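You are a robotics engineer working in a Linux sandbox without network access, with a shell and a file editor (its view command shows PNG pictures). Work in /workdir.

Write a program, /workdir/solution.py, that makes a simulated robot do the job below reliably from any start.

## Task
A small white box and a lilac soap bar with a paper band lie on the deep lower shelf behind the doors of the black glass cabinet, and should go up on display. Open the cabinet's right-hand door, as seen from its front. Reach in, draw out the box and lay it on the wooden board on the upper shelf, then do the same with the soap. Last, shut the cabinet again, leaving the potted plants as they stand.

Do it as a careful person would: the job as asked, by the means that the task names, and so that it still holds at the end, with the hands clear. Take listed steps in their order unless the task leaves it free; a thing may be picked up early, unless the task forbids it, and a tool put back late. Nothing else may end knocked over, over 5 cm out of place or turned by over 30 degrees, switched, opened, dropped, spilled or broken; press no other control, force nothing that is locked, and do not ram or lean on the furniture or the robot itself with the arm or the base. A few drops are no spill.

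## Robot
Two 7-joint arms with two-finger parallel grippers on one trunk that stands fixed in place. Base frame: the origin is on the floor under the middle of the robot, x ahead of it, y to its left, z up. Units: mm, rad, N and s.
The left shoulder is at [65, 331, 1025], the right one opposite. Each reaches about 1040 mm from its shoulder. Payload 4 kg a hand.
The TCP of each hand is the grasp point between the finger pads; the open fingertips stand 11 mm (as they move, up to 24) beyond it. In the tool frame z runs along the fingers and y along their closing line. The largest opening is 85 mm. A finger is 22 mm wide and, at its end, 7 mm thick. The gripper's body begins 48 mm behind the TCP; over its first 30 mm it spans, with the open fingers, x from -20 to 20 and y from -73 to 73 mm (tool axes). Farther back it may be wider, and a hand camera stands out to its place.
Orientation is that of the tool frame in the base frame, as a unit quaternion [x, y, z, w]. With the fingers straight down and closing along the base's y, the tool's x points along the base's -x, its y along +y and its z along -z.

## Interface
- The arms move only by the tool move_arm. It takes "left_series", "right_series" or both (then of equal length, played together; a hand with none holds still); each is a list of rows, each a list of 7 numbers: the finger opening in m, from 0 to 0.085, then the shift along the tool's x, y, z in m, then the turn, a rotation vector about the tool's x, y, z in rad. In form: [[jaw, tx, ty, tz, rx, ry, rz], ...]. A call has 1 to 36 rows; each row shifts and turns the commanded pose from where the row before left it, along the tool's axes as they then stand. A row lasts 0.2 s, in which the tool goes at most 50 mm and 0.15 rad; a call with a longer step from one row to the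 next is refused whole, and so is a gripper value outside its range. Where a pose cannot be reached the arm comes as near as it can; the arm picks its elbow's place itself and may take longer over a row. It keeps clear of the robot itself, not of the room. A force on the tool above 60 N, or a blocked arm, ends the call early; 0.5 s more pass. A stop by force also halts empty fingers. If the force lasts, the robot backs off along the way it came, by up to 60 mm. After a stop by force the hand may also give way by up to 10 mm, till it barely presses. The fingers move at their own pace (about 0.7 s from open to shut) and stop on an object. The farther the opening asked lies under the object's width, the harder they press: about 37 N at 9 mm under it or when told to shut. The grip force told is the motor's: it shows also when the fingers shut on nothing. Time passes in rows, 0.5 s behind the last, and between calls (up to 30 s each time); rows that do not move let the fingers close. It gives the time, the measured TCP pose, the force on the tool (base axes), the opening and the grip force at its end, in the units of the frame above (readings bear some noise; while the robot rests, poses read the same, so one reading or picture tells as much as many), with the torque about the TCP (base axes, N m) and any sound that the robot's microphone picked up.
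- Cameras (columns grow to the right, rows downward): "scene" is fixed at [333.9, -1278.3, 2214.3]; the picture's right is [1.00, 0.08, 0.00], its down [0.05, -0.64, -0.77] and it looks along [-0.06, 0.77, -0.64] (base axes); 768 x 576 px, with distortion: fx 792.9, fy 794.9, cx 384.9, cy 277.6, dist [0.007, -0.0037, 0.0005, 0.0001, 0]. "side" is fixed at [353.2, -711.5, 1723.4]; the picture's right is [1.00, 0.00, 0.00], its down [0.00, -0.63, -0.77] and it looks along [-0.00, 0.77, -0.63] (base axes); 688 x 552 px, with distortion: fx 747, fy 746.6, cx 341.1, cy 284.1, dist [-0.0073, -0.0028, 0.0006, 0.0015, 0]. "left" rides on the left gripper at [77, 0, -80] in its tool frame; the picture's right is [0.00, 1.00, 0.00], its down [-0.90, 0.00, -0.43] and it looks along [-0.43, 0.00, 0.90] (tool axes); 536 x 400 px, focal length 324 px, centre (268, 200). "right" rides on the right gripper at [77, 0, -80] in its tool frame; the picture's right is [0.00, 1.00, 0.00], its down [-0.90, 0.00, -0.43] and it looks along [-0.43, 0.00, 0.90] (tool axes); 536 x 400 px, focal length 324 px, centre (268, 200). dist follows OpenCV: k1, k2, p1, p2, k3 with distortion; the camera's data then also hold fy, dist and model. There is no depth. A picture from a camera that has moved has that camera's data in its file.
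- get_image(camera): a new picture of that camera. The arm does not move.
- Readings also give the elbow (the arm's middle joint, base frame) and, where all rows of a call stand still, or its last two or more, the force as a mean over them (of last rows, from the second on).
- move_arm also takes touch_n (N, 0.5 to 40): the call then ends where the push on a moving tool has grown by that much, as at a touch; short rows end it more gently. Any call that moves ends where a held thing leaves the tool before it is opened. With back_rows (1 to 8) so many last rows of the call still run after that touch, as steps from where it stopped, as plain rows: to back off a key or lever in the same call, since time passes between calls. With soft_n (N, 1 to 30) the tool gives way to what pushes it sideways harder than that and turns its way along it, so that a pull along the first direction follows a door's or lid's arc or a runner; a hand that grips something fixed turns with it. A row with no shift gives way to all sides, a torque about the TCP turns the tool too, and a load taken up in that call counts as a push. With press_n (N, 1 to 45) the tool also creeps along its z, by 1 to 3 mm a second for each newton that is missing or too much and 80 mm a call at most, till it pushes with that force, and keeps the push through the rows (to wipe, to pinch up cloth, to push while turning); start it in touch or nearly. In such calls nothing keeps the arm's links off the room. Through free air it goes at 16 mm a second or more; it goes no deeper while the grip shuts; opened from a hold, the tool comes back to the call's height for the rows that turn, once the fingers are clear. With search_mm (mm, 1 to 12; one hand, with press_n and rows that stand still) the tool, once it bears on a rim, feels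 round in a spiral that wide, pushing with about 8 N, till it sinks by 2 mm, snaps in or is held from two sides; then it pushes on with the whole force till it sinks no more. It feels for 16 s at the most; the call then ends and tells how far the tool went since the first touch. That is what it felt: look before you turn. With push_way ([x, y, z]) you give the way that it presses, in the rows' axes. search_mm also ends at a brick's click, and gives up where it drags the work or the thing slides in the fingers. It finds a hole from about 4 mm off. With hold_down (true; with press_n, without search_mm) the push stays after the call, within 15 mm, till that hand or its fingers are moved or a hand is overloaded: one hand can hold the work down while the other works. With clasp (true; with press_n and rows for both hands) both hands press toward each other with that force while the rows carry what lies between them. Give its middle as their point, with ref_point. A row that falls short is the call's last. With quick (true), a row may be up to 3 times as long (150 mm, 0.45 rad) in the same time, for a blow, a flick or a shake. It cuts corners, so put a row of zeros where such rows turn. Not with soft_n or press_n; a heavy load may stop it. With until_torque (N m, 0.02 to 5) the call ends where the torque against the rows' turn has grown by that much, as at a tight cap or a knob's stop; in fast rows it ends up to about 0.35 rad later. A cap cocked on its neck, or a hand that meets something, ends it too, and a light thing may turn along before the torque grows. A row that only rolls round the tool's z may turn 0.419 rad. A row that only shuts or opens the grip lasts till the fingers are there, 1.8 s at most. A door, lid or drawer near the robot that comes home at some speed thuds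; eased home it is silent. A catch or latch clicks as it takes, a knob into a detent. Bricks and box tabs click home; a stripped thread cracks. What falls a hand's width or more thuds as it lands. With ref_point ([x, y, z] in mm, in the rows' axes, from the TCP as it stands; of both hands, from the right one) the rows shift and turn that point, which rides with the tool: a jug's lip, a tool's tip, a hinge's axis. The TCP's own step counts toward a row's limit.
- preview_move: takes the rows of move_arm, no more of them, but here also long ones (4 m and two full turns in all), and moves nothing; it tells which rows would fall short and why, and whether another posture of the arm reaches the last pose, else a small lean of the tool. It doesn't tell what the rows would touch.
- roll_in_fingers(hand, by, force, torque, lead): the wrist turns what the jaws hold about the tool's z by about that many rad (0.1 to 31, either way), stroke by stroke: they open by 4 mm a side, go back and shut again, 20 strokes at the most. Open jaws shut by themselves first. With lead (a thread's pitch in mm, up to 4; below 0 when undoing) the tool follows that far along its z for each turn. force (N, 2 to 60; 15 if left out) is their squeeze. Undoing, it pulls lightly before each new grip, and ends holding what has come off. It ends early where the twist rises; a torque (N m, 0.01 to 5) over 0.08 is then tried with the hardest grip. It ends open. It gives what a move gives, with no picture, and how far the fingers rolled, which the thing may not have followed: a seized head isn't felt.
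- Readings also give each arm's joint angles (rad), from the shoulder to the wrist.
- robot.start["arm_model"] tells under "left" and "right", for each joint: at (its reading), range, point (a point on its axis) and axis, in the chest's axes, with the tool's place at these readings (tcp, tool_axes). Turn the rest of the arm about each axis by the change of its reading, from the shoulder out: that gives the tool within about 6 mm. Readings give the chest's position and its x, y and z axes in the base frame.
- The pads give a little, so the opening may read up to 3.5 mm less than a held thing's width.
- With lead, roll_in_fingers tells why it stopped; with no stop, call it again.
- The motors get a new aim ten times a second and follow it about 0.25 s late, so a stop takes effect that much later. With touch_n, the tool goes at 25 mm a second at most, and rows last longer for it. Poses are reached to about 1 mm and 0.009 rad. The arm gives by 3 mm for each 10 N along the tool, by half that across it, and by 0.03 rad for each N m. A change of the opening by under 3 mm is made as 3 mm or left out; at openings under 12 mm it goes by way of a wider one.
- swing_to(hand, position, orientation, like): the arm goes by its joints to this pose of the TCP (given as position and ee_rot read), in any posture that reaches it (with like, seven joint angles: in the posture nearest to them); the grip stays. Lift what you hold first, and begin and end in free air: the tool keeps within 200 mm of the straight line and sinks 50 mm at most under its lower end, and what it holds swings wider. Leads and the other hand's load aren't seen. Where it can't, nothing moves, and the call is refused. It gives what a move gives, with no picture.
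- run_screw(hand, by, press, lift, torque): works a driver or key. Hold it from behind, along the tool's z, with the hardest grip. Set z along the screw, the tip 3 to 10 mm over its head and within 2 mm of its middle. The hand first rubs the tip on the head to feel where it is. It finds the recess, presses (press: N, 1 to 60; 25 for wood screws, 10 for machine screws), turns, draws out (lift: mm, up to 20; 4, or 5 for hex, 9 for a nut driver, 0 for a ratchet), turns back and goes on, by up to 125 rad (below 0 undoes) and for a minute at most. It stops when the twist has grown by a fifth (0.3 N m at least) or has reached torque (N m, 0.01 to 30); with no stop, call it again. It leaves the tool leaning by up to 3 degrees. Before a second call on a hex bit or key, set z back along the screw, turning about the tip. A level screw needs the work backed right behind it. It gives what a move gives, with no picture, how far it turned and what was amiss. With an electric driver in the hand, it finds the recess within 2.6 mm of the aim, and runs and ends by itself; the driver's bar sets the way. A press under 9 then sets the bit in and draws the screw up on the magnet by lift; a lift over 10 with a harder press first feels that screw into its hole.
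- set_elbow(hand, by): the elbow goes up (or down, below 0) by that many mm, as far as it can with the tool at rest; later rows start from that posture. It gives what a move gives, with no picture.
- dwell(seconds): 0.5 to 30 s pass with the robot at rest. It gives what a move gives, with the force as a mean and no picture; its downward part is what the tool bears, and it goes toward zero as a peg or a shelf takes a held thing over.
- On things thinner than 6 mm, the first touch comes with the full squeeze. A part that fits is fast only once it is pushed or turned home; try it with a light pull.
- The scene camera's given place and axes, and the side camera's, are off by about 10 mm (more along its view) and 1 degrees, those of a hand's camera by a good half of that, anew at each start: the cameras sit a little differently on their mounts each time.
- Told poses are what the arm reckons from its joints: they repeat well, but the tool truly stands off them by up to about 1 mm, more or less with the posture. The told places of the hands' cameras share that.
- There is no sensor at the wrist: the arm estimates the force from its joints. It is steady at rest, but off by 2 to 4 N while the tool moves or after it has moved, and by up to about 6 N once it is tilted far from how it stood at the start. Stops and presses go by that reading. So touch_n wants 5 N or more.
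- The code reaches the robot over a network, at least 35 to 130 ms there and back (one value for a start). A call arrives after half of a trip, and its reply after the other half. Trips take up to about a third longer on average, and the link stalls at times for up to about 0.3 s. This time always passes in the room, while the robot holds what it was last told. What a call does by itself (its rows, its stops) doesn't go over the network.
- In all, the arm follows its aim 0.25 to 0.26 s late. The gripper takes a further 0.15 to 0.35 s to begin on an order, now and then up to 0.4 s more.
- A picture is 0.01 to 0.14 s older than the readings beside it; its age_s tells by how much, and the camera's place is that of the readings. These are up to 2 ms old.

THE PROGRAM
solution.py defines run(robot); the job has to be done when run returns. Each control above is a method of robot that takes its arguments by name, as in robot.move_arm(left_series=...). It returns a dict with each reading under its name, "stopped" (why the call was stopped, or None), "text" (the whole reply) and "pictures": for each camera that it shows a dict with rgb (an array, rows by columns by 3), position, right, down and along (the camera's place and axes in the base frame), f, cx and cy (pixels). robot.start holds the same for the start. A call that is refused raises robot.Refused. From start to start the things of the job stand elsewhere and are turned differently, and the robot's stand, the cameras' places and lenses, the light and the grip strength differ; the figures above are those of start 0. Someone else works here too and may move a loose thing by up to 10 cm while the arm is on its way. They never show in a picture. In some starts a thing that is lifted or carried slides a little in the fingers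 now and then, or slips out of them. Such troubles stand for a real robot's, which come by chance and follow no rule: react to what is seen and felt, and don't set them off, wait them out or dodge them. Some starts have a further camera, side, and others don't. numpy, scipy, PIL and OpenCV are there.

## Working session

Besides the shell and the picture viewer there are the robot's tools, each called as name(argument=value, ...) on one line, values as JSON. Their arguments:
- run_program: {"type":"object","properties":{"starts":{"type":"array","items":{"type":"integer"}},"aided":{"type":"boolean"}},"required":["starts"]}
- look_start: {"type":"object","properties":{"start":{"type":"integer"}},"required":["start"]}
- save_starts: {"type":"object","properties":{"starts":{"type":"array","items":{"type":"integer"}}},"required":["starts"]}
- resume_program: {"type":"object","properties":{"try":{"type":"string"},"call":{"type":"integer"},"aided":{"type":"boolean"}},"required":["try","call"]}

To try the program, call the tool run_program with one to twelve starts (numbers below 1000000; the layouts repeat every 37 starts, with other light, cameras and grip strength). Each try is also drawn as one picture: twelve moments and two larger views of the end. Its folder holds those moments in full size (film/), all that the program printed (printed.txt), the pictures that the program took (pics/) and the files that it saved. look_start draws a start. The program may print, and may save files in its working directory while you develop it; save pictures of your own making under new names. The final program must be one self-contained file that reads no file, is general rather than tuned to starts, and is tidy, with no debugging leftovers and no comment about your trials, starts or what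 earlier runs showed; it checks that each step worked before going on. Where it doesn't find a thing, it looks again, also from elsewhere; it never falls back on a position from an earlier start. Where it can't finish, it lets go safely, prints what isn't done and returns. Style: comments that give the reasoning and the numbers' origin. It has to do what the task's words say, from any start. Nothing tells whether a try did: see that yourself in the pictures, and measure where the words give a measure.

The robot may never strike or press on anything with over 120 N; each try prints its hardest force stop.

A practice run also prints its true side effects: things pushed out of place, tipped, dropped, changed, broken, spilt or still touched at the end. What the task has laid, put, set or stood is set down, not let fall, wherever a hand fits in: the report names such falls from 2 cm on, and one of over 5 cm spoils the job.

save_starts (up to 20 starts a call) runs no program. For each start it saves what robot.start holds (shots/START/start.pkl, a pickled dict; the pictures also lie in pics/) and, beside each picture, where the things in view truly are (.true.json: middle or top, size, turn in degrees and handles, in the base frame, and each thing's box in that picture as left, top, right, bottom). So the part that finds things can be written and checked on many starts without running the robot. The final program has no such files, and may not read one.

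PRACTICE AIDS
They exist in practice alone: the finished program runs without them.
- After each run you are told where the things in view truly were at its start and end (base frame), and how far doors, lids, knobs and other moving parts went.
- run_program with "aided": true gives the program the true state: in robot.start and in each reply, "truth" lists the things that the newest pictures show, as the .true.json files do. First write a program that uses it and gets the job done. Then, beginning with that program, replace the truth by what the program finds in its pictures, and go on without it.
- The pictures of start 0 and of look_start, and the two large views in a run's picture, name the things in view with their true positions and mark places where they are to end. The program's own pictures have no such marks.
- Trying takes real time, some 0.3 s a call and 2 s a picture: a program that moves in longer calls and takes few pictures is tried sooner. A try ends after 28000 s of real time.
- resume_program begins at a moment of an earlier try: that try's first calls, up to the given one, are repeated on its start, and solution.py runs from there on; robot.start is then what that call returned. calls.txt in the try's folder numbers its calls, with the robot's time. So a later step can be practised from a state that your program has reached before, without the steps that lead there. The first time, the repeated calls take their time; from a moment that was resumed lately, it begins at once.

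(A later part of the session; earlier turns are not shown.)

```bash
cd /workdir && cat p6*.py
```

```text
from p5_sight import *

OTHER = {"left": "right", "right": "left"}
BAR_HEADING, BAR_OPENING, BAR_BACK = np.radians(45), 24.0, 45.0


class Cell(Eyes):
    def __init__(self, robot):
        super().__init__(robot)
        self.cabinet, self.door, self.things, self.first_views = None, 0.0, [], []
        self.way, self.open_grips, self.bar_offset, self.at_door = None, None, np.zeros(3), False

    def place_cabinet(self, views, anywhere=False):
        """Fit the cabinet to the first views and these; gives the edge samples found, and those that should show, in each."""
        place = None if anywhere else np.r_[self.cabinet.to_base(HANDLE)[:2], self.cabinet.yaw]
        (x, y, yaw), tally = find_cabinet(self.first_views + views, self.rng, place)
        self.cabinet = Frame(*Frame(x, y, yaw).to_base(-HANDLE)[:2], yaw)
        print("cabinet", self.cabinet.origin.round(1), np.degrees(yaw).round(2), tally.tolist())  #DEV
        return tally

    def locate(self):
        self.first_views = [self.view(camera, picture) for camera, picture in self.robot.start["pictures"].items()]
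        for roll in (0.7, -0.7, None):
            found, shown = self.place_cabinet([], anywhere=True).T
            near = np.array([view.doubt is HAND_DOUBT for view in self.first_views])
            if found[near].sum() > max(100, 0.65 * shown[near].sum()):
                return
            for hand in self.arms if roll else ():
                at, axes = self.aim[hand]
                self.glide(hand, [at], [axes @ about_z(roll)], 30, touch_n=8)
                self.first_views.append(self.view(hand))
                self.glide(hand, [at], [axes], 30)
        if found.sum() < 0.55 * shown.sum():
            raise Stuck("the cabinet wasn't found")

    def sight_door(self):
        """Measure the door's angle with the right hand's camera; tells whether the door was made out."""
        view, edges = self.view("right"), edges_of(LEAF, 12)

        def camera(angles):
            return view.camera(self.cabinet.origin, self.cabinet.yaw + angles[..., 0])

        guess = climb(lambda angles, slack: view.evidence(edges, *camera(angles), slack), np.linspace(-0.3, 0.3, 200)[:, None] + self.door, 0.002, 2.0, self.rng, 2, 10)[0]
        (angle,), _, ((found, shown),) = settle(lambda angles: [(view, edges) + camera(angles)], guess, guess, np.array([0.02]))
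        print("door seen", np.degrees([self.door, angle]).round(2), found, shown)  #DEV
        seen = found > max(30, 0.5 * shown)
        if seen and abs(angle - self.door) > 0.012:
            self.door, self.bar_offset = max(angle, 0.0), np.zeros(3)
        return seen

    def space(self, hand, opening=None, door=None, alone=False, touching=False, overhead=MONSTERA):
        at, radius = self.balls(OTHER[hand])
        other = (at[:9], radius[:9]) if alone else (at, radius)
        leaf = self.cabinet.turned(self.door if door is None else door)
        opening = self.jaw[hand] if opening is None else opening
        solids = [(self.cabinet, np.concatenate([CABINET, FAR_HANDLE, ROOM, overhead])), (leaf, DOOR)]
        solids += [thing.solid(self.cabinet) for thing in self.things if thing.centre is not None and thing is not self.held]
        if touching:
            return Space(self.arms[hand], [], other, opening, touchable=solids)
        load = self.held.balls() if self.held and self.held.hand == hand else ()
        return Space(self.arms[hand], solids + [(leaf, NEAR_HANDLE)], other, opening, load)

    def duck(self, hand):
        """A wrist that starts among the monstera's low leaves goes straight down first, and back if need be."""
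        at, radius = self.balls(hand)
        near = box_distance(self.cabinet.from_base(at), MONSTERA[1:2]) - radius < 25
        if near.any():
            space, (position, axes) = self.space(hand, overhead=MONSTERA[:1]), self.aim[hand]
            depth = (at[:, 2] + radius)[near].max() - MONSTERA[1, 0, 2] + 25
            shifts = np.array([(-back, 0, -depth) for back in (0, 20, 40, 70)]) @ self.cabinet.rot.T
            lines, follows = space.arm.track(np.tile(self.joints(hand), (4, 1)), *straight((position, axes), (position + shifts, np.array([axes] * 4))))
            rooms = np.minimum(space.clearance(lines), 30).mean(axis=1) - 100 * ~follows.all(axis=1) - np.arange(4)
            print("duck", hand, depth, rooms)  #DEV
            self.shift(hand, shifts[np.argmax(rooms)], 15)

    def make_way(self, hand, balls, doors=()):
        """Move an idle arm out of the room that the other arm and the door will sweep."""
        arm, here = self.arms[hand], self.joints(hand)
        swept = Space(arm, [(self.cabinet.turned(angle), np.concatenate([DOOR, NEAR_HANDLE])) for angle in doors], balls)
        if swept.clearance(here)[0] > 28:
            return
        anywhere = self.rng.uniform(arm.easy_low, arm.easy_high, (4000, 7))
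        known = np.array([here, self.robot.start[hand + "_joint angles"]])[np.arange(4000) % 2]
        goals = np.clip(known + (anywhere - known) * self.rng.random((4000, 1)), arm.easy_low + 0.1, arm.easy_high - 0.1)
        goals = goals[self.space(hand).clearance(goals) > 30]
        goals = goals[swept.clearance(goals) > 30]
        print('make way', len(goals))  #DEV
        if self.travel(self.space(hand), goals[:400]) is None:
            raise Stuck(f"the {hand} arm finds no place to wait")

    def bar_pose(self, angle, way, back=0.0):
        """Tool poses that hold the handle's bar 11 mm inside the foremost corner of the pads."""
        pitch, up, rate = np.transpose(way)
        leaf, heading = self.cabinet.turned(angle), np.clip(BAR_HEADING + rate * angle, -1.0, 1.0)
        corner = 24 * np.cos(pitch) + 11 * np.sin(pitch)
        place = HANDLE + self.bar_offset - level(heading) * (corner - 11 + back)[..., None] + np.multiply.outer(15 * np.sin(pitch) + 12, [0, 0, 1])
        return leaf.to_base(place), leaf.rot @ aimed(heading, pitch, up)

    def bar_poses(self, angles, back=0.0):
        return map(np.array, zip(*(self.bar_pose(angle, self.way, back) for angle in angles)))

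    def door_ways(self, widest, let_go):
        """Ways (pitch, camera side, turn in the fingers) that swing the door farthest, with their postures."""
        arm, grips = self.arms["right"], []
        for pitch in np.radians([0, 20, 35, 45, 55]):
            for up in (1, -1):
                grips += [np.r_[q, pitch, up, 0] for q in arm.postures(*self.bar_pose(0, (pitch, up, 0), BAR_BACK), 36)]
        grips = np.reshape(grips, (-1, 10))
        grips = grips[arm.easy(grips[:, :7]) & (self.space("right", BAR_OPENING, 0, alone=True).clearance(grips[:, :7]) > 15)]
        if not len(grips):
            raise Stuck("the handle is out of reach")
        grips = grips[self.rng.integers(len(grips), size=2500)]
        paths, ways, best = grips[:, None, :7], grips[:, 7:], None
        ways[:, 2] = self.rng.uniform(-1.8, 0.2, len(ways))
        for angle in np.arange(0, widest + 0.01, np.radians(5)):
            space = self.space("right", 8.0, angle, alone=True, touching=True)
            q, good = arm.refine(paths[:, -1], *self.bar_pose(angle, ways), 8)
            good &= arm.easy(q) & (space.clearance(q) > (20 if angle > 0.2 else 5))
            paths, ways = np.concatenate([paths, q[:, None]], axis=1)[good], ways[good]
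            if len(ways) < 4:
                break
            free = np.ones(len(ways), bool)
            if let_go:
                q, free = arm.refine(paths[:, -1], *self.bar_pose(angle, ways, BAR_BACK), 8)
                free &= arm.easy(q) & (space.clearance(q) > 20)
            if free.sum() >= 4:
                best = angle, paths[free], ways[free]
        if best is None:
            raise Stuck("the door can't be swung from here")
        return best

    def ease(self, axes):
        """Shift the grip point so that the force along these axes of the door dies down."""
        force = self.force("right") @ self.cabinet.turned(self.door).rot * axes
        self.bar_offset = self.bar_offset + 0.15 * (force - np.clip(force, -3, 3))

    def to_bar(self, back, step=15.0, **options):
        return self.glide("right", *self.bar_poses([self.door], back), step, **options)

    def take_handle(self):
        """From just before the handle: look at it, go in and grip its bar, which is 8 mm thick."""
        for _ in range(4):
            self.grip("right", BAR_OPENING)
            if self.door > 0:
                self.sight_door()
            else:
                self.place_cabinet([self.view("right")])
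            self.to_bar(BAR_BACK)
            if not self.to_bar(0.0, 5, touch_n=8) and 5 < self.grip("right", 0) < 12:
                print("handle", self.width("right"), self.force("right"))  #DEV
                self.ease([self.door == 0, 1, 1])
                self.at_door = True
                return
            self.leave_handle()
        raise Stuck("the handle can't be gripped")

    def leave_handle(self):
        self.grip("right", BAR_OPENING)
        self.at_door = False
        self.to_bar(BAR_BACK)

    def swing_part(self, angles, **options):
        """One call along the door's arc; tells whether the door came along."""
        stopped = self.send("right", *self.bar_poses(angles), loaded=True, **options)
        if stopped:
            angles = np.linspace(self.door, angles[-1], 100)
            angles = angles[[np.argmin(np.linalg.norm(next(self.bar_poses(angles)) - self.pose("right")[0], axis=1))]]
        self.door = max(angles[-1], 0.0)
        print("door %.1f" % np.degrees(self.door), (self.force("right") @ self.cabinet.turned(self.door).rot).round(1), self.width("right"), self.bar_offset.round(1), self.now.get("heard"))  #DEV
        return not stopped and self.width("right") > 4

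    def swing_door(self, angle, step=3.0):
        for _ in range(3):
            angles = np.linspace(self.door, angle, int(np.degrees(abs(angle - self.door)) / step) + 2)[1:]
            for part in np.array_split(angles, (len(angles) + 7) // 8):
                if not self.swing_part(part):
                    break
                self.ease([0, 1, 1])
            else:
                return
            self.leave_handle()
            self.sight_door()
            self.take_handle()
        raise Stuck("the door doesn't follow the hand")

    def open_door(self, let_go):
        for hand in self.arms:
            self.duck(hand)
        widest, paths, ways = self.door_ways(np.radians(100 if let_go else 90), let_go)
        costs = 300 * np.abs(ways[:, 2])
        self.jaw["right"] = BAR_OPENING
        plan = self.search(self.space("right", alone=True), paths[:, 0], costs, 30.0)
        if plan is None:
            raise Stuck("no way to the handle")
        k = np.argmin(sweep(paths[:, 0], plan[0][-1]) + 0.01 * costs)
        self.make_way("left", self.balls("right", np.vstack([plan[0][::4], paths[k, ::2]])), np.linspace(0.2, widest, 7))
        if not self.follow(self.space("right"), *plan) and self.travel(self.space("right"), paths[k, :1]) is None:
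            raise Stuck("no way to the handle")
        self.way, self.open_grips = ways[k], (paths[:, -1], ways)
        print("way", np.degrees(widest), self.way)  #DEV
        self.take_handle()
        self.swing_door(np.radians(4), 1.0)
        self.swing_door(widest)
        if let_go:
            self.leave_handle()

    def shut_door(self):
        if not self.at_door:
            q, ways = self.open_grips
            q, good = self.arms["right"].refine(q, *self.bar_pose(self.door, ways, BAR_BACK), 8)
            self.jaw["right"] = BAR_OPENING
            k = self.travel(self.space("right"), q[good])
            if k is None:
                raise Stuck("no way back to the handle")
            self.way = ways[good][k]
            self.take_handle()
        angles = np.linspace(self.door, 0, 12)
        path = self.arms["right"].track(self.joints("right"), *self.bar_poses(angles))[0][0]
        self.make_way("left", self.balls("right", path), angles)
        for push in (10, 18, 28):
            self.swing_door(np.radians(3))
            self.swing_part(np.radians(np.linspace(2.5, -push / 10, 9)), touch_n=push)
            clicked = "click" in str(self.now.get("heard"))
            self.leave_handle()
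            if self.sight_door() and self.door < 0.012 or clicked:
                self.door = 0.0
                return
            self.take_handle()
        raise Stuck("the door doesn't stay shut")
```

```bash
cd /workdir && cat p7*.py; cat aided.py solution.py
```

```text
from p6_door import *

PITCH = np.radians(32)
GRIP_HEIGHT = 25.5


class Thing:
    def __init__(self, name, size, squeeze=0.0):
        self.name, self.size, self.squeeze = name, np.array(size, float), squeeze
        self.centre, self.yaw, self.in_hand = None, 0.0, None

    @property
    def foot(self):
        return self.centre[2] - self.size[2] / 2

    def solid(self, cabinet):
        half = self.size / 2
        return cabinet.turned(self.yaw, self.centre), np.array([[-half, half]]) + [0, 0, self.centre[2]]

    def distance(self, points):
        return block_distance(points, self.centre, np.asarray(self.yaw), self.size)

    def balls(self):
        """Balls, in the tool frame, that cover the thing as it is held."""
        offset, skew = self.in_hand
        ring = outline(offset, np.asarray(skew), self.size - 20)
        return np.c_[ring @ aimed(0.0, PITCH), np.full(len(ring), 15.0)]


def on_tool(points, positions, axes):
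    return points @ np.swapaxes(axes, -1, -2) + positions[..., None, :]


def backed(position, axes, distance):
    return position - axes[..., 2] * distance


class Draws(dict):
    """Random choices, thinned out together."""

    __getattr__, __setattr__ = dict.__getitem__, dict.__setitem__

    def keep(self, which):
        return Draws({name: values[which] for name, values in self.items()})


class Shelf(Cell):
    def __init__(self, robot):
        super().__init__(robot)
        self.box, self.soap = Thing("box", (100, 40, 26), 9.0), Thing("soap", (75, 50, 26), 22.0)
        self.board = Thing("board", (220, 140, 14))
        self.things = {thing.name: thing for thing in (self.box, self.soap, self.board)}

    def hand_room(self, hand, positions, axes, opening=60.0):
        """Quick test of tool poses (n, poses) in the cabinet's frame: the room left for hand and wrist."""
        balls = np.array(HAND_BALLS + finger_balls(opening)[5::7] + finger_balls(opening)[6::7] + WRIST_BALLS, float)
        at = on_tool(balls[:, :3], positions, axes)
        fixed = np.concatenate([CABINET[4:], FAR_HANDLE])
        room = np.minimum(box_distance(at, fixed), box_distance(at @ about_z(self.door), DOOR)) - balls[:, 3]
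        span = np.linalg.norm(at[..., -1, :] - self.cabinet.from_base(self.arms[hand].shoulder), axis=-1)
        return np.minimum(room.min(axis=-1), np.minimum(732 - span, span - 330)).min(axis=-1)

    def free_room(self, thing, points):
        """Room between points (..., n, 3) and the cabinet's walls, the plants and the other loose thing."""
        room = box_distance(points, CABINET[4:]).min(axis=-1)
        for other in (self.box, self.soap):
            if other is not thing and other.centre is not None:
                room = np.minimum(room, other.distance(points))
        return room

    def fitting(self, hand, d, positions, axes, opening):
        room = self.hand_room(hand, positions, axes, opening)
        d.cost = d.cost + 400 / np.clip(room, 1, 30)
        return d.keep(room > 9)

    def headings(self, spots):
        """Random headings for tool positions (n, 3) that put the wrist, 255 mm behind, into the doorway."""
        wrist = self.rng.uniform(55, 280 + 0.6 * np.maximum(260 - spots[:, 0], 0))
        return np.arcsin(np.clip((spots[:, 1] - wrist) / 255, -0.9, 0.9))

    def grasps(self, hand, thing, d, most_skew):
        count = len(d.cost)
        d.across = (self.rng.random(count) < 0.35) & (thing.size[0] < 78)
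        d.skew = self.rng.uniform(-most_skew, most_skew, count)
        d.heading = wrap(d.yaw - d.skew + d.across * np.pi / 2, np.pi)
        d.along = self.rng.uniform(-0.3, -0.08, count) * np.where(d.across, thing.size[1], thing.size[0])
        d.opening = np.minimum(np.where(d.across, thing.size[0], thing.size[1]) + self.rng.uniform(12, 40, count), 85.0)
        d = d.keep(np.flatnonzero(np.abs(d.centre[:, 1] - 255 * np.sin(d.heading) - 210) < 170)[:4000])
        axes = aimed(d.heading, PITCH)
        at = d.centre + level(d.heading + d.skew) * d.along[:, None] + [0, 0, GRIP_HEIGHT - thing.size[2] / 2]
        fingers = on_tool(finger_points(d.opening), at, axes)
        own, others = block_distance(fingers, d.centre, d.yaw, thing.size), self.free_room(thing, fingers)
        d.grasp_at = np.stack([at + [0, 0, 22] - 45 * level(d.heading), backed(at, axes, 25), at, at + [0, 0, 12]], axis=1)
        d.grasp_axes = np.stack([axes] * 4, axis=1)
        d.cost = d.cost + 2000 * d.skew ** 2 + 0.06 * (d.along + 10) ** 2 + 200 / np.clip(own, 1, 12) + 150 / np.clip(others, 1, 12)
        d = d.keep((own > 3.5) & (others > 3.0))
        return self.fitting(hand, d, d.grasp_at, d.grasp_axes, 70.0)

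    def drags(self, hand, thing, count=12000):
        """Strokes that press both fingertips on a thing's top and slide it, turning it as the hand turns."""
        d, share = Draws(cost=np.zeros(count)), np.linspace(0, 1, 6)
        spot = np.c_[self.rng.uniform((110 if thing.foot < UPPER - 5 else 140, 55), (330, 260), (count, 2)), np.full(count, thing.centre[2])]
        d.centre = thing.centre + (spot - thing.centre) * np.sqrt(self.rng.uniform(0.03, 1, (count, 1)))
        bend = self.rng.normal(0, 30, (count, 1, 3)) * [1, 1, 0] * (4 * share * (1 - share))[:, None]
        centres = thing.centre + share[:, None] * (d.centre - thing.centre)[:, None] + bend
        length = np.linalg.norm(np.diff(centres, axis=1), axis=2).sum(axis=1)
        first = self.headings(centres[:, 0])
        slant = np.abs(level(first - thing.yaw)[:, :2]) + 1e-6
        lever = np.minimum(((thing.size[1::-1] / 2 - [6.5, 9.0]) / slant).min(axis=1), 32.0)
        most = 3.5e-4 * lever * length
        angle = np.clip(self.headings(d.centre) - first, -most, most)
        d.yaw, d.spread = wrap(thing.yaw + angle, np.pi), 2 * lever - 7
        axes = aimed(first[:, None] + angle[:, None] * share, self.rng.choice([PITCH, 0.8 * PITCH], (count, 1)))
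        tips = np.c_[np.full(count, -11.0), np.zeros(count), tip_reach(d.spread)]
        at = centres + [0, 0, thing.size[2] / 2 - 3.0] - np.einsum("nkij,nj->nki", axes, tips)
        rest = self.free_room(thing, outline(thing.centre, np.asarray(thing.yaw), thing.size))
        rooms = self.free_room(thing, outline(centres[:, 1:], thing.yaw + angle[:, None] * share[1:], thing.size))
        d.drag_at = np.concatenate([at[:, :1] + [0, 0, 18] - 30 * level(first)[:, None], at[:, :1] + [0, 0, 9], at, at[:, -1:] + [0, 0, 14]], axis=1)
        d.drag_axes = axes[:, [0, 0, 0, 1, 2, 3, 4, 5, 5]]
        d.cost = 110 + 0.2 * length + 30 * np.abs(angle) + 100 / np.clip(rooms.min(axis=1), 2, 15) + 200 / np.clip(rooms[:, -1], 2, 30)
        d = d.keep(np.flatnonzero((rooms.min(axis=1) > min(4.0, rest - 1)) & (centres[..., 0].min(axis=1) > min(90, thing.centre[0] - 1)))[:6000])
        return self.fitting(hand, d, d.drag_at[:, ::2], d.drag_axes[:, ::2], 40.0)

    def in_base(self, positions, axes):
        return self.cabinet.to_base(positions), self.cabinet.rot @ axes

    def doable(self, hand, d, kinds):
        """Of the draws, the cheapest whose strokes the arm can do: (cost, first kind, draw), or None."""
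        found, order = [], np.argsort(d.cost)
        for k in order[np.unique(np.geomspace(1, len(order), 60).astype(int) - 1)] if len(order) else ():
            if len(found) > 3 or found and d.cost[k] > min(f[0] for f in found):
                break
            here, way = self.joints(hand)[None], 0.0
            for kind in kinds:
                space = self.space(hand, d.opening[k] if kind == "grasp" else d.spread[k], touching=True)
                entries = self.entries(space, *self.in_base(d[kind + "_at"][k], d[kind + "_axes"][k]), 7.0)
                if len(entries) < 2:
                    break
                way += 0.02 * sweeps(entries, here).min() + 30 / len(entries)
            else:
                found.append((d.cost[k] + way, kinds[0], d.keep(k)))
        return min(found, key=lambda f: f[0], default=None)

    def next_stroke(self, hand, thing, most_skew):
        """A grasp; else a drag that leads to one; else a drag that turns the thing toward one."""
        d = Draws(cost=np.zeros(4000), centre=np.tile(thing.centre, (4000, 1)), yaw=np.full(4000, thing.yaw))
        plans = [self.doable(hand, self.grasps(hand, thing, d, most_skew), ["grasp"])]
        if not plans[0] or plans[0][0] > 190:
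            d = self.drags(hand, thing)
            plans.append(self.doable(hand, self.grasps(hand, thing, d.keep(np.tile(np.arange(len(d.cost)), 3)), 0.03), ["drag", "grasp"]))
            if not any(plans):
                d.cost = d.cost + 600 * np.abs(wrap(d.yaw, np.pi / (2 if thing.size[0] < 78 else 1))) + 0.5 * np.linalg.norm(d.centre[:, :2] - [170, 170], axis=1)
                plans.append(self.doable(hand, d, ["drag"]))
        print("  plans", [p and round(p[0]) for p in plans])  #DEV
        return min(filter(None, plans), key=lambda plan: plan[0], default=(0, None, None))[1:]

    def clear_way(self, hand, thing):
        """A drag that takes the other loose thing away from this one and from the room in front of it."""
        other = self.soap if thing is self.box else self.box
        if other.centre is None or abs(other.foot - thing.foot) > 20 or other.foot > UPPER + 5:
            return other, None
        d = self.drags(hand, other)
        lane = thing.centre + np.linspace(0, 1, 5)[:, None] * (np.r_[100, 170, thing.centre[2]] - thing.centre)
        d.cost = d.cost - 2 * np.minimum(np.linalg.norm(d.centre[:, None] - lane, axis=2).min(axis=1), 140)
        plan = self.doable(hand, d, ["drag"])
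        return other, plan and plan[2]

    def go_near(self, hand, spots, spread, pitch=PITCH):
        """Take the tool, pointing in, through places (u, v, z) of the cabinet's frame, give or take a spread."""
        d = Draws(off=self.rng.uniform(-1, 1, (600, 3)), heading=self.rng.uniform(-1.0, 0.7, (600, 1)))
        d.at, d.axes = spots + (d.off * spread)[:, None], aimed(d.heading + np.zeros(len(spots)), pitch)
        d.cost = 8 * (d.off ** 2).sum(axis=1) + 20 * np.abs(d.heading[:, 0] - self.heading(hand) / 2)
        d = self.fitting(hand, d, d.at, d.axes, self.jaw[hand])
        d = d.keep(np.argsort(d.cost)[np.unique(np.geomspace(1, len(d.cost), 20).astype(int) - 1)]) if len(d.cost) else d
        positions, axes = self.in_base(d.at, d.axes)
        k = self.reach(self.space(hand), positions, axes, room=12.0) if len(d.cost) else None
        return k is not None and not (len(spots) > 1 and self.glide(hand, positions[k, 1:], axes[k, 1:], 30))

    def heading(self, hand):
        along = self.pose(hand)[1][:, 2] @ self.cabinet.rot
        return np.arctan2(along[1], along[0])

    def front_edge(self):
        """How far out the upper shelf, or the board on it, stands."""
        if self.board.centre is None:
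            return 10.0
        return min(44.0, outline(self.board.centre, np.asarray(self.board.yaw), self.board.size)[:, 0].min())

    def survey(self, hand, upper):
        spots, u = [(-30, 180, 1175)] if upper else [(90, 170, 860)], self.front_edge() - 60
        if not upper and self.pose(hand)[0][2] > UPPER:
            spots = [(u, 170, 1130), (u, 170, 1000), (u, 170, 860)] + spots
        if not any(self.go_near(hand, np.array(way), (10, 45, 10), np.radians(26)) for way in (spots, spots[-1:])):
            raise Stuck("the hand finds no way into the cabinet")
        self.look(hand)

    def clamp(self, hand, thing, width):
        """Shut the fingers step by step till they squeeze as hard as the thing needs."""
        self.grip(hand, width + 1.0)
        while self.squeeze(hand) < thing.squeeze - 3 and self.jaw[hand] > width - 9:
            self.grip(hand, self.jaw[hand] - max(3.2, (thing.squeeze - self.squeeze(hand)) / 3.3 + 1))
        print("  clamp", self.jaw[hand], self.width(hand), self.squeeze(hand))  #DEV
        return self.holds(hand, width)

    def approach(self, hand, thing, positions, axes, opening):
        """Go to a stroke's beginning and look again. Gives the stroke, fitted to what is seen now, or None."""
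        self.jaw[hand] = opening
        centre, yaw = thing.centre, thing.yaw
        if self.reach(self.space(hand), *self.in_base(positions[None], axes[None]), self.space(hand, touching=True), 6.0) is None:
            return None
        self.grip(hand, opening)
        self.look(hand)
        if thing.centre is None or np.linalg.norm(thing.centre - centre) > 6 or abs(wrap(thing.yaw - yaw, np.pi)) > 0.08:
            return None
        swing = about_z(0.5 * wrap(thing.yaw - yaw, np.pi))
        return self.in_base((positions - centre) @ swing.T + thing.centre, swing @ axes)

    def drag(self, hand, thing, draw):
        print("  drag", thing.name, thing.centre.round(), round(np.degrees(thing.yaw)), "to", draw.centre.round(), round(np.degrees(draw.yaw)), "spread", draw.spread.round())  #DEV
        stroke = self.approach(hand, thing, draw.drag_at, draw.drag_axes, draw.spread)
        if stroke:
            positions, axes = stroke
            if not self.glide(hand, positions[1:2], axes[1:2], 8, touch_n=7):
                self.glide(hand, positions[2:8], axes[2:8], 8, loaded=True)
            print("   pressing", self.force(hand))  #DEV
            self.shift(hand, [0, 0, 16] - 12 * level(self.heading(hand) + self.cabinet.yaw), 10)
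            self.look(hand)
            print("   now", thing.centre, np.degrees(thing.yaw))  #DEV

    def grasp(self, hand, thing, draw):
        print("  grasp", thing.name, thing.centre.round(), round(np.degrees(thing.yaw)), "heading %.0f skew %.0f along %.0f open %.0f" % (np.degrees(draw.heading), np.degrees(draw.skew), draw.along, draw.opening), "across" * int(draw.across))  #DEV
        stroke = self.approach(hand, thing, draw.grasp_at, draw.grasp_axes, draw.opening)
        if stroke:
            positions, axes = stroke
            width = thing.size[0 if draw.across else 1]
            if not self.glide(hand, positions[1:3], axes[1:3], 8, touch_n=7) and self.clamp(hand, thing, width):
                thing.in_hand = np.array([-draw.along, 0, thing.size[2] / 2 - GRIP_HEIGHT]), draw.across * np.pi / 2
                if not self.shift(hand, [0, 0, 14], 8) and self.holds(hand, width):
                    self.look(hand)  #DEV
                    self.held, thing.hand, thing.across = thing, hand, width
                    return True
            self.grip(hand, draw.opening)
            self.glide(hand, positions[:1], axes[:1])
            self.look(hand)
        return False

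    def pick(self, hand, thing):
        for attempt in range(14):
            if thing.centre is None:
                self.seek(hand, thing)
            kind, draw = self.next_stroke(hand, thing, np.radians(6 + attempt / 2))
            if kind == "grasp":
                if self.grasp(hand, thing, draw):
                    return
            elif kind == "drag" and attempt % 5 < 4:
                self.drag(hand, thing, draw)
            else:
                other, draw = self.clear_way(hand, thing)
                if draw:
                    self.drag(hand, other, draw)
        raise Stuck(f"the {thing.name} could not be gripped")

    def spots(self, hand, thing, in_hand, opening):
        """Ways to lay a held thing wholly on the board."""
        board, count = self.board, 3000
        d = Draws(heading=self.rng.uniform(-1.0, 0.6, count), cost=np.zeros(count))
        d.centre = board.centre + np.c_[self.rng.uniform(-1, 1, (count, 2)) * (board.size[:2] / 2 - 25), np.zeros(count)] @ about_z(board.yaw).T
        d.centre[:, 2], d.yaw = BOARD_TOP + thing.size[2] / 2, d.heading + in_hand[1]
        ring = outline(d.centre, d.yaw, thing.size)
        inset = (board.size[:2] / 2 - np.abs((ring - board.centre) @ about_z(board.yaw))[..., :2]).min(axis=(1, 2))
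        axes = aimed(d.heading, PITCH)
        at = d.centre - level(d.heading) * in_hand[0][0] - [0, 0, in_hand[0][2]]
        way_in = np.concatenate([ring, ring - 50 * level(d.heading)[:, None], on_tool(finger_points(opening), at, axes)], axis=1)
        room = self.free_room(thing, way_in)
        d.at = np.stack([at + [0, 0, 18] - 30 * level(d.heading), at + [0, 0, 16], at, at + [0, 0, 18] - 55 * level(d.heading)], axis=1)
        d.axes = np.stack([axes] * 4, axis=1)
        d.cost = 250 / np.clip(inset + 2, 1, 18) + 150 / np.clip(room, 1, 18) + 0.5 * np.maximum(130 - d.centre[:, 0], 0)
        d = d.keep((inset > 2) & (room > 4) & (d.centre[:, 0] > 100))
        return self.fitting(hand, d, d.at, d.axes, opening)

    def lay(self, hand, thing):
        opening = min(85.0, thing.across + 16)
        for _ in range(4):
            d = self.spots(hand, thing, thing.in_hand, opening)
            if thing is self.box:
                later = self.spots(hand, self.soap, (np.array([12.0, 0, -12.5]), 0.0), 66.0)
                later = later.keep(np.argsort(later.cost)[:150])
                spare = block_distance(np.stack([later.centre, later.centre - 50 * level(later.heading)], axis=1), d.centre[:, None], d.yaw[:, None], thing.size)
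                d.cost = d.cost + (later.cost + 4 * np.maximum(58 - spare, 0)).min(axis=1, initial=999)
            d = d.keep(np.argsort(d.cost)[:36:3])
            positions, axes = self.in_base(d.at, d.axes)
            k = self.reach(self.space(hand), positions, axes, self.space(hand, opening, touching=True), 6.0, 18.0) if len(d.cost) else None
            if k is None:
                continue
            seen = self.board.centre, self.board.yaw
            self.look(hand)
            if np.linalg.norm(self.board.centre - seen[0]) > 8 or abs(wrap(self.board.yaw - seen[1], np.pi)) > 0.08:
                continue
            print("  lay at", d.centre[k].round(), np.degrees(d.yaw[k]).round(), "cost", d.cost[k].round())  #DEV
            self.glide(hand, positions[k, 1:2], axes[k, 1:2], 12)
            self.shift(hand, [0, 0, -17.5], 4, touch_n=6)
            print("  down", self.force(hand), self.cabinet.from_base(self.pose(hand)[0]))  #DEV
            self.grip(hand, opening)
            self.held, thing.centre, thing.yaw = None, d.centre[k], d.yaw[k]
            self.glide(hand, positions[k, 3:], axes[k, 3:], 12)
            self.look(hand)
            return
        raise Stuck(f"no place on the board for the {thing.name}")

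    def carry_up(self, hand, thing):
        ahead = thing.in_hand[0][0] + thing.size[0] / 2
        u = self.front_edge() - ahead - 25
        spots = np.array([(u, 170, LOWER + 75), (u, 170, 900), (u, 170, 1000), (u, 170, 1135)])
        if not self.go_near(hand, spots, (6, 70, 8)) and not self.go_near(hand, spots[-1:], (6, 70, 8)):
            raise Stuck(f"no way up with the {thing.name}")
        self.look(hand)

    def better_hand(self):
        d = Draws(cost=np.zeros(300))
        d.at = self.rng.uniform((200, 80, 769), (330, 240, 769), (300, 3))[:, None]
        d.at[::2, 0, 2] = BOARD_TOP + 40
        d.axes = aimed(self.rng.uniform(-0.9, 0.7, (300, 1)), PITCH)
        counts = {}
        for hand, arm in self.arms.items():
            space = self.space(hand, 60.0, np.radians(85), alone=True, touching=True)
            postures = [arm.postures(at[0], axes[0], 12) for at, axes in zip(*self.in_base(d.at, d.axes))]
            counts[hand] = sum(np.any(arm.easy(q) & (space.clearance(q) > 8)) for q in postures)
        print("coverage", counts)  #DEV
        return "right" if counts["right"] > 1.15 * counts["left"] else "left"

    def put_on_show(self, hand, thing):
        for _ in range(4):
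            self.survey(hand, upper=False)
            self.pick(hand, thing)
            print("picked", thing.name, self.now["t"])  #DEV
            try:
                self.carry_up(hand, thing)
                self.lay(hand, thing)
                print("laid", thing.name, thing.centre, np.degrees(thing.yaw), self.now["t"])  #DEV
                return
            except Dropped:
                print("DROPPED at", self.cabinet.from_base(self.pose(hand)[0]), self.now["text"])  #DEV
                self.held, thing.centre = None, None
                self.look(hand)

    def job(self):
        hand = self.better_hand()
        self.open_door(let_go=hand == "right")
        self.survey(hand, upper=True)
        for thing in (self.box, self.soap):
            self.put_on_show(hand, thing)
        self.survey(hand, upper=True)
        self.shut_door()
import pickle,time
from p7_shelf import *
from dev import true_cab,things_of
class Aided(Shelf):
    def __init__(s,robot):
        super().__init__(robot);s.cabinet=true_cab(things_of(robot.start['truth']));s.shots=[]
        for h in s.arms: s.shots.append(dict(tag='start',hand=h,pic=robot.start['pictures'][h],truth=things_of(robot.start['truth']),pose=s.pose(h),width=s.width(h),held=None,door=0,cab=(*s.cabinet.origin[:2],s.cabinet.yaw),q={h:s.joints(h) for h in s.arms}))
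    def shot(s,hand,tag):
        r=s.robot.get_image(camera=hand)
        s.shots.append(dict(tag=tag,hand=hand,pic=r['pictures'][hand],truth=things_of(r['truth']),pose=s.pose(hand),width=s.width(hand),held=s.held and (s.held.name,s.held.in_hand),door=s.door,cab=(*s.cabinet.origin[:2],s.cabinet.yaw),q={h:s.joints(h) for h in s.arms}))
        return things_of(r['truth'])
    def sight_handle(s):
        s.shot('right','handle')
        if s.door==0 and not s.glide('right',*zip(s.bar_pose(0,s.way,BAR_BACK+45))):
            s.shot('right','handle_far');s.glide('right',*zip(s.bar_pose(0,s.way,BAR_BACK)))
    def look(s,hand):
        for t in s.shot(hand,'look'):
            n=t['name'].split()[-1]
            if n in s.things and s.things[n] is not s.held:
                c=s.cabinet.from_base(t['centre']);th=s.things[n]
                foot=min((LOWER,UPPER,BOARD_TOP),key=lambda z:abs(z-c[2]+th.size[2]/2));c[2]=foot+th.size[2]/2
                th.centre,th.yaw=c,wrap(np.radians(t['yaw'])-s.cabinet.yaw,np.pi)
    def seek(s,hand,thing): s.survey(hand,False)
import sys,pickle,time;sys.path.insert(0,'/workdir')
from aided import *
def run(robot):
    c=Aided(robot)
    try: c.job()
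    finally:
        pickle.dump(c.log,open('log.pkl','wb'));pickle.dump(c.shots,open('shots.pkl','wb'))
```

```bash
cd /workdir && cat fake.py allfake.sh t_fake.py dev.py data.py
```

```text
"""Kinematic stand-in for the robot: pinv tracking, no physics."""
import viz,json
from p3_plan import *
class Fake:
    class Refused(Exception): pass
    def __init__(s,k):
        s.start=viz.load(k);s.start['truth']=viz.truth(k);s.now=dict(s.start);s.arms={h:Arm(s.start,h) for h in ('left','right')};s.trace=[];s.calls=0
        for h in s.arms: s.set(h,np.array(s.start[h+'_joint angles']))
        s.start=dict(s.now)
    def set(s,h,q):
        p,R=s.arms[h].pose(q);s.now[h+'_joint angles']=q;s.now[h+'_position']=p;s.now[h+'_ee_rot']=Rotation.from_matrix(R).as_quat()
        s.trace.append((h,q))
    def move_arm(s,left_series=None,right_series=None,**k):
        h='left' if left_series else 'right';rows=np.array(left_series or right_series);a=s.arms[h];q=np.array(s.now[h+'_joint angles']);p,R=a.pose(q)
        assert len(rows)<=36 and np.linalg.norm(rows[:,1:4],axis=1).max()<=.05 and np.linalg.norm(rows[:,4:],axis=1).max()<=.15,rows
        for r in rows:
            d=R@r[1:4]*500
            for i in range(2):
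                p=p+d;R=R@turn(r[4:]/2);q=a.refine(q,p,R)[0][0]
            s.set(h,q)
        s.now[h+'_width']=rows[-1,0]*1000;s.now['t']+=.2*len(rows)+.6;s.calls+=1
        return dict(s.now)
    def set_elbow(s,hand,by):
        a=s.arms[hand];q=np.array(s.now[hand+'_joint angles']);p,R=a.pose(q);z=a.elbow(q)[0,2]+by
        for i in range(400):
            if abs(a.elbow(q)[0,2]-z)<5: break
            n=np.linalg.svd(a.jacobian(q)[2][0])[2][6]
            n*=np.sign((a.elbow(q+n*.001)-a.elbow(q))[0,2]*by)
            q2,ok=a.refine(q+n*.02,p,R)
            if not ok[0] or (a.elbow(q2)-a.elbow(q))[0,2]*by<=0: break
            q=q2[0];s.set(hand,q)
        s.now['t']+=1+i*.04;s.calls+=1
        return dict(s.now)
    def preview_move(s,**k): return {}
    def get_image(s,camera): return dict(s.now)
    def dwell(s,seconds): return dict(s.now)

import lay
from aided import *
class FakeAided(Aided):
    """things follow the plan ideally"""
    def __init__(s,robot,k):
        super().__init__(robot);s.true={}
        for n,x in lay.layout(k)[1].items(): s.true[n]=[np.array([x[0],x[1],1056. if n=='board' else 756.]),x[2]]
    def sight_handle(s): pass
    def look(s,hand):
        for n,(c,y) in s.true.items():
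            t=s.things[n]
            if t is s.held or (t.centre is not None and n!='board' and t.centre[2]>1000): continue
            t.centre,t.yaw=c.copy(),y
    def approach(s,hand,thing,*a):
        r=super().approach(hand,thing,*a)
        if r is None: s.kinds+='!'
        elif s.pending: s.true[thing.name]=s.pending
        return r
    def drag(s,hand,thing,d):
        s.kinds=getattr(s,'kinds','')+('d' if thing is s.wanted else 'X');s.pending=[d.centre+np.r_[s.rng.normal(0,3,2),0],d.yaw+s.rng.normal(0,.06)]
        super().drag(hand,thing,d);s.pending=None
    def grasp(s,hand,thing,d):
        s.kinds=getattr(s,'kinds','')+'g';s.pending=None
        return super().grasp(hand,thing,d)
    def next_stroke(s,hand,thing,skew):
        t=time.time();kind,d=super().next_stroke(hand,thing,skew);s.plan_time=getattr(s,'plan_time',0)+time.time()-t;s.wanted=thing
        if not kind: s.kinds=getattr(s,'kinds','')+'?'
        return kind,d
    def grip(s,hand,opening):
        super().grip(hand,opening)
        if opening==0 and hand=='right' and s.way is not None and s.cabinet.from_base(s.pose(hand)[0])[0]<0: s.now['right_width']=8.
        return s.width(hand)
    def width(s,hand):
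        if getattr(s,'way',None) is not None and hand=='right' and s.jaw[hand]==0 and s.cabinet.from_base(s.pose(hand)[0])[0]<10: return 8.
        return super().width(hand)
    def clamp(s,hand,thing,width): s.grip(hand,width);return True
    def holds(s,hand,width): return True
export OMP_NUM_THREADS=1
timeout 570 python3 t_fake.py $(seq 0 2 36) > tmp/fa.txt 2>&1 & timeout 570 python3 t_fake.py $(seq 1 2 36) > tmp/fb.txt 2>&1; wait; cat tmp/fa.txt tmp/fb.txt | sort -n | cut -c1-250
import sys,fake,time,io,contextlib,traceback
ks=[int(k) for k in sys.argv[1:] if k!='-v'] or range(37)
for k in ks:
    r=fake.Fake(k);c=fake.FakeAided(r,k);t=time.time();buf=io.StringIO();res='ok'
    try:
        with contextlib.redirect_stdout(sys.stdout if '-v' in sys.argv else buf): c.job()
    except fake.Stuck as e: res='STUCK '+str(e)
    except Exception: res=' | '.join(l.strip() for l in traceback.format_exc().split('\n')[-5:] if l.strip(' ^~'))[-200:]
    o=buf.getvalue();open(f'tmp/fake{k}.txt','w').write(o)
    print(k,res,'sim %.0f'%r.now['t'],'calls',r.calls,'cpu %.0f'%(time.time()-t),'plan %.0f'%getattr(c,'plan_time',0),getattr(c,'kinds',''),'elbows',o.count('elbow'),'paths',o.count('  path'),'miss',o.count('rows'),flush=True)
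import pickle,time,os
from p2_world import *
np.set_printoptions(precision=3,suppress=True,linewidth=170)
def true_cab(things):
    d=[t for t in things if 'near door' in t['name']][0]
    p=np.array(d['pivot'][:2]);c=np.array(d['centre'][:2])
    a=np.arctan2(*(c-p)[::-1])-np.arctan2(168,6)-np.radians(d['now'])
    return Frame(p[0],p[1],np.radians(np.round(np.degrees(a)/15)*15))
def things_of(tr):
    if isinstance(tr,dict): tr=tr.get('things',tr)
    return tr
class Dev:
    def __init__(s,robot):
        s.robot=robot;s.r=robot.start;s.arms={h:Arm(robot.start,h) for h in ('left','right')};s.rng=np.random.default_rng(0)
        s.cab=true_cab(things_of(robot.start['truth']));s.door=0;s.shots=[]
    def q(s,h): return np.array(s.r[h+'_joint angles'])
    def space(s,h,**k):
        o='left' if h=='right' else 'right'
        at,r=s.arms[o].balls(s.q(o),np.array(HAND_BALLS+finger_balls(85),float))
        return Space(s.arms[h],[(s.cab,np.concatenate([CABINET,FAR_HANDLE,ROOM])),(s.cab.turned(s.door),np.concatenate([DOOR,NEAR_HANDLE]))],(at[0],r),**k)
    def swing(s,h,q):
        p,R=s.arms[h].pose(q);t0=s.r['t'];q0=s.q(h);w=time.time()
        s.r=s.robot.swing_to(hand=h,position=p.tolist(),orientation=Rotation.from_matrix(R).as_quat().tolist(),like=q.tolist())
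        print('swing',h,'dq',np.abs(q-q0).max().round(2),'err',s.q(h)-q,'dt %.1f'%(s.r['t']-t0),'wall %.1f'%(time.time()-w),s.r['stopped'],np.array(s.r[h+'_position'])-p)
    def go(s,h,p,R):
        sp=s.space(h);Q=s.arms[h].postures(p,R)
        if len(Q): c=sp.clearance(Q);Q=Q[c>min(30,c.max()-5)]
        if not len(Q) or c.max()<8: print('no posture');return False
        t=time.time();path=find_path(sp,s.q(h),Q,s.rng)
        if path is None: print('no path');return False
        print('path',len(path),'%.1f'%(time.time()-t))
        for q in path[1:]:
            try: s.swing(h,q)
            except s.robot.Refused as e: print('REFUSED',e);return False
        return True
    def look(s,h,eye,at,up=(0,0,1)):
        eye,at=s.cab.to_base(eye),s.cab.to_base(at)
        C=tool_axes(at-eye,s.cab.rot@up)@turn([0,0.4456,0])
        if s.go(h,eye-C@[77,0,-80],C): s.snap(h)
    def snap(s,h):
        p=s.robot.get_image(camera=h)['pictures'][h];p['reading']={k:v for k,v in s.r.items() if k not in('pictures','text')};p['hand']=h;s.shots.append(p)
        pickle.dump(s.shots,open('shots.pkl','wb'))
import pickle,glob,re,numpy as np,cv2
from PIL import Image
def runs(pat='02[01]_*'): return sorted(f.split('/')[1] for f in glob.glob(f'runs/{pat}/shots.pkl'))
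def shots(run): return pickle.load(open(f'runs/{run}/shots.pkl','rb'))
def sheet(ims,path,cols=4,scale=1.0,labels=None):
    ims=[cv2.resize(np.ascontiguousarray(i),None,fx=scale,fy=scale,interpolation=cv2.INTER_AREA if scale<1 else cv2.INTER_CUBIC) for i in ims]
    h=max(i.shape[0] for i in ims);w=max(i.shape[1] for i in ims);out=np.zeros((h*((len(ims)+cols-1)//cols),w*cols,3),np.uint8)
    for n,i in enumerate(ims):
        y,x=n//cols*h,n%cols*w;out[y:y+i.shape[0],x:x+i.shape[1]]=i
        if labels: cv2.putText(out,str(labels[n]),(x+3,y+14),cv2.FONT_HERSHEY_SIMPLEX,.45,(255,255,0),1,cv2.LINE_AA)
    Image.fromarray(out).save(path)
```

```bash
cd /workdir && cat looks.py t_things.py tmp/rep.py lay.py viz.py; ls runs | tr '\n' ' '
```

```text
from cabm import *
SIZE=dict(box=(100,40,26),soap=(75,50,26),board=(220,140,14))
def lookviews(pat='02[01]_*'):
    rng=np.random.default_rng(0)
    for r in data.runs(pat):
        S=data.shots(r);err={};st=viz.load(int(r[9:]))
        for s in S:
            if s['tag']=='start':
                P=padview(s['pic'],s['pose'],min(85,s['width']));err[s['hand']]=corrected(P[2],P[3],mount_error([P],rng)[0])
        for i,s in enumerate(S):
            if s['tag']=='look' and s['hand'] in err:
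                v=View(s['pic']);p,R=s['pose'];v.eye,v.axes=p+R@err[s['hand']][0],R@err[s['hand']][1];cab=Frame(*s['cab'])
                v.hide(finger_hulls(s['width'])@R.T+p)
                T={t['name'].split()[-1]:np.r_[cab.from_base(t['centre']),wrap(np.radians(t['yaw'])-cab.yaw,np.pi)] for t in s['truth'] if t['name'].split()[-1] in SIZE}
                yield f'{r[:3]} {r[9:]} {i}',s,v,cab,T
from looks import *
import pickle
np.set_printoptions(suppress=True,linewidth=200)
LK=dict(box=Looks(np.array([100.,40,26]),.5,WHITE),soap=Looks(np.array([75.,50,26]),4,LILAC,18),board=Looks(np.array([220.,140,14]),2,TAN))
grid=np.stack(np.meshgrid(np.arange(25,400,12),np.arange(15,400,12),np.arange(18)*np.pi/18),-1).reshape(-1,3)
out=[];t0=time.time()
for n,s,v,cab,T in lookviews():
    rng=np.random.default_rng(0);upper=v.eye[2]>UPPER+60;held=s['held'] and s['held'][0]
    if held:
        t=T.get(held)
        if t is not None: v.hide([cab.to_base((np.array(list(np.ndindex(2,2,2)))-.5)*(np.array(SIZE[held])+10)@about_z(t[3]).T+t[:3])])
    for name in ('box','soap','board')[:2+upper]:
        if name==held: continue
        z=(UPPER if name=='board' else BOARD_TOP if upper else LOWER)+SIZE[name][2]/2
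        cam=lambda P:v.camera(cab.to_base(P*[1,1,0]+[0,0,z]),P[...,2]+cab.yaw)
        p,odds,sd,shown,found=LK[name].search(v,cam,grid,rng);t=T.get(name)
        there=t is not None and abs(t[2]-z)<4
        if t is not None and 4<=abs(t[2]-z)<60: continue
        e=np.r_[p[:2]-t[:2],np.degrees(wrap(p[2]-t[3],np.pi))] if there else np.full(3,np.nan)
        tr=LK[name].fit(v,cam,t[[0,1,3]]) if there else None
        out.append(dict(n=n,name=name,there=there,e=e,odds=odds,sd=sd,shown=shown,found=found,tr=tr,p=p,z=z,col=LK[name].colour(v,*cam(p))))
print(time.time()-t0);pickle.dump(out,open('tmp/things.pkl','wb'))
import pickle,numpy as np
np.set_printoptions(suppress=True,linewidth=200)
O=pickle.load(open('tmp/things.pkl','rb'))
for name in ('box','soap','board'):
    o=[x for x in O if x['name']==name];good=[x for x in o if x['there'] and np.hypot(*x['e'][:2])<5 and abs(x['e'][2])<4]
    E=np.array([x['e'] for x in good]);print(name,len(o),'there',sum(x['there'] for x in o),'good',len(good),E.mean(0).round(2),E.std(0).round(2),np.abs(E).max(0).round(1))
    for k in ('odds','shown','found','col'): print('  good',k,np.percentile([x[k] for x in good],[0,2,5,10,25,50,100]).round(2))
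    ab=[x for x in o if not x['there']]
    for x in sorted(ab,key=lambda x:-x['odds'])[:4]: print('  absent',x['n'],round(x['odds']),round(x['col']),round(x['shown'],2),round(x['found'],2),x['sd'].round(2))
    for x in o:
        if x['there'] and not any(x is g for g in good) and (x['tr'][3]>.1 or x['odds']>30): print('  BAD',x['n'],x['e'].round(1),round(x['odds']),round(x['col']),round(x['shown'],2),round(x['found'],2),x['sd'].round(2),'| true',round(x['tr'][1]),round(x['tr'][3],2),round(x['tr'][4],2))
import viz,numpy as np
from dev import *
def layout(k):
    T=viz.truth(k);cab=true_cab(T);o={}
    for n in ('box','soap','board'):
        t=[t for t in T if n in t['name']]
        if t:
            t=t[0];c=cab.from_base(t['centre']);o[n]=(c[0],c[1],np.radians((t['yaw']-round(np.degrees(cab.yaw))+90)%180-90))
    return cab,o
if __name__=='__main__':
  for k in range(37):
    cab,o=layout(k)
    print(k,cab.origin[:2],int(round(np.degrees(cab.yaw))),*['%s %3d %3d %4d'%(n,x[0],x[1],round(np.degrees(x[2]))) for n,x in o.items()],sep=' | ')
  for k in range(37):
    s=viz.load(k);print(k,np.array(s['left_joint angles']).round(1),np.array(s['right_joint angles']).round(1))
import numpy as np,cv2,pickle,json,glob
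from PIL import Image
from kin import *
def load(s): return pickle.load(open(f'shots/{s}/start.pkl','rb'))
def truth(s):
    T={}
    for f in glob.glob(f'shots/{s}/pics/*.true.json'):
        for t in json.load(open(f))['things']: T[(t['name'],tuple(t['centre']))]=t
    return list(T.values())
def cabpose(things):
    d=[t for t in things if 'near door' in t['name']][0]
    p=np.array(d['pivot'][:2]);c=np.array(d['centre'][:2])
    a=np.arctan2(*(c-p)[::-1])-np.arctan2(168,6)-np.radians(d['now'])
    a=np.radians(np.round(np.degrees(a)/15)*15)
    return np.array([p[0],p[1],a])
def c2b(cab,X):
    X=np.asarray(X,float);c,s=np.cos(cab[2]),np.sin(cab[2])
    return X@np.array([[c,s,0],[-s,c,0],[0,0,1]])+[cab[0],cab[1],0]
def b2c(cab,X):
    X=np.asarray(X,float)-[cab[0],cab[1],0];c,s=np.cos(cab[2]),np.sin(cab[2])
    return X@np.array([[c,-s,0],[s,c,0],[0,0,1]])
def proj(p,X):
    d=np.asarray(X,float)-p['position'];z=d@p['along'];x=d@p['right']/z;y=d@p['down']/z
    if 'dist' in p:
        k1,k2,p1,p2,k3=p['dist'];r=x*x+y*y;g=1+k1*r+k2*r*r
        x,y=x*g+2*p1*x*y+p2*(r+2*x*x),y*g+p1*(r+2*y*y)+2*p2*x*y
    return np.stack([p['cx']+p['f']*x,p['cy']+p.get('fy',p['f'])*y],-1),z
def canvas(p,k=2): return cv2.resize(np.ascontiguousarray(p['rgb']),None,fx=k,fy=k,interpolation=cv2.INTER_CUBIC)
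def line(im,p,a,b,col=(255,0,0),k=2):
    X=np.linspace(a,b,30);uv,z=proj(p,X);uv=uv[z>30]*k
    if len(uv)>1: cv2.polylines(im,[np.round((np.clip(uv,-5000,5000)-.5)*16).astype(np.int32)],False,col,1,cv2.LINE_AA,4)
def boxedges(lo,hi):
    E=[]
    for ax in range(3):
        o=[i for i in range(3) if i!=ax]
        for a in (lo,hi):
            for b in (lo,hi):
                p=np.array(lo,float);p[o[0]]=a[o[0]];p[o[1]]=b[o[1]];q=p.copy();q[ax]=hi[ax];E.append((p,q))
    return E
003_start10 004_start10 005_start10 006_start16 007_start16 008_start16 009_start2 010_start5 011_start5 012_start5 013_start5 014_start5 015_start5 016_start13 017_start13 018_start13 019_start13 020_start13 020_start20 021_start0 021_start1 021_start10 021_start13 021_start2 021_start24 021_start28 021_start34 021_start5 021_start6 021_start8 021_start9 022_start34 
```

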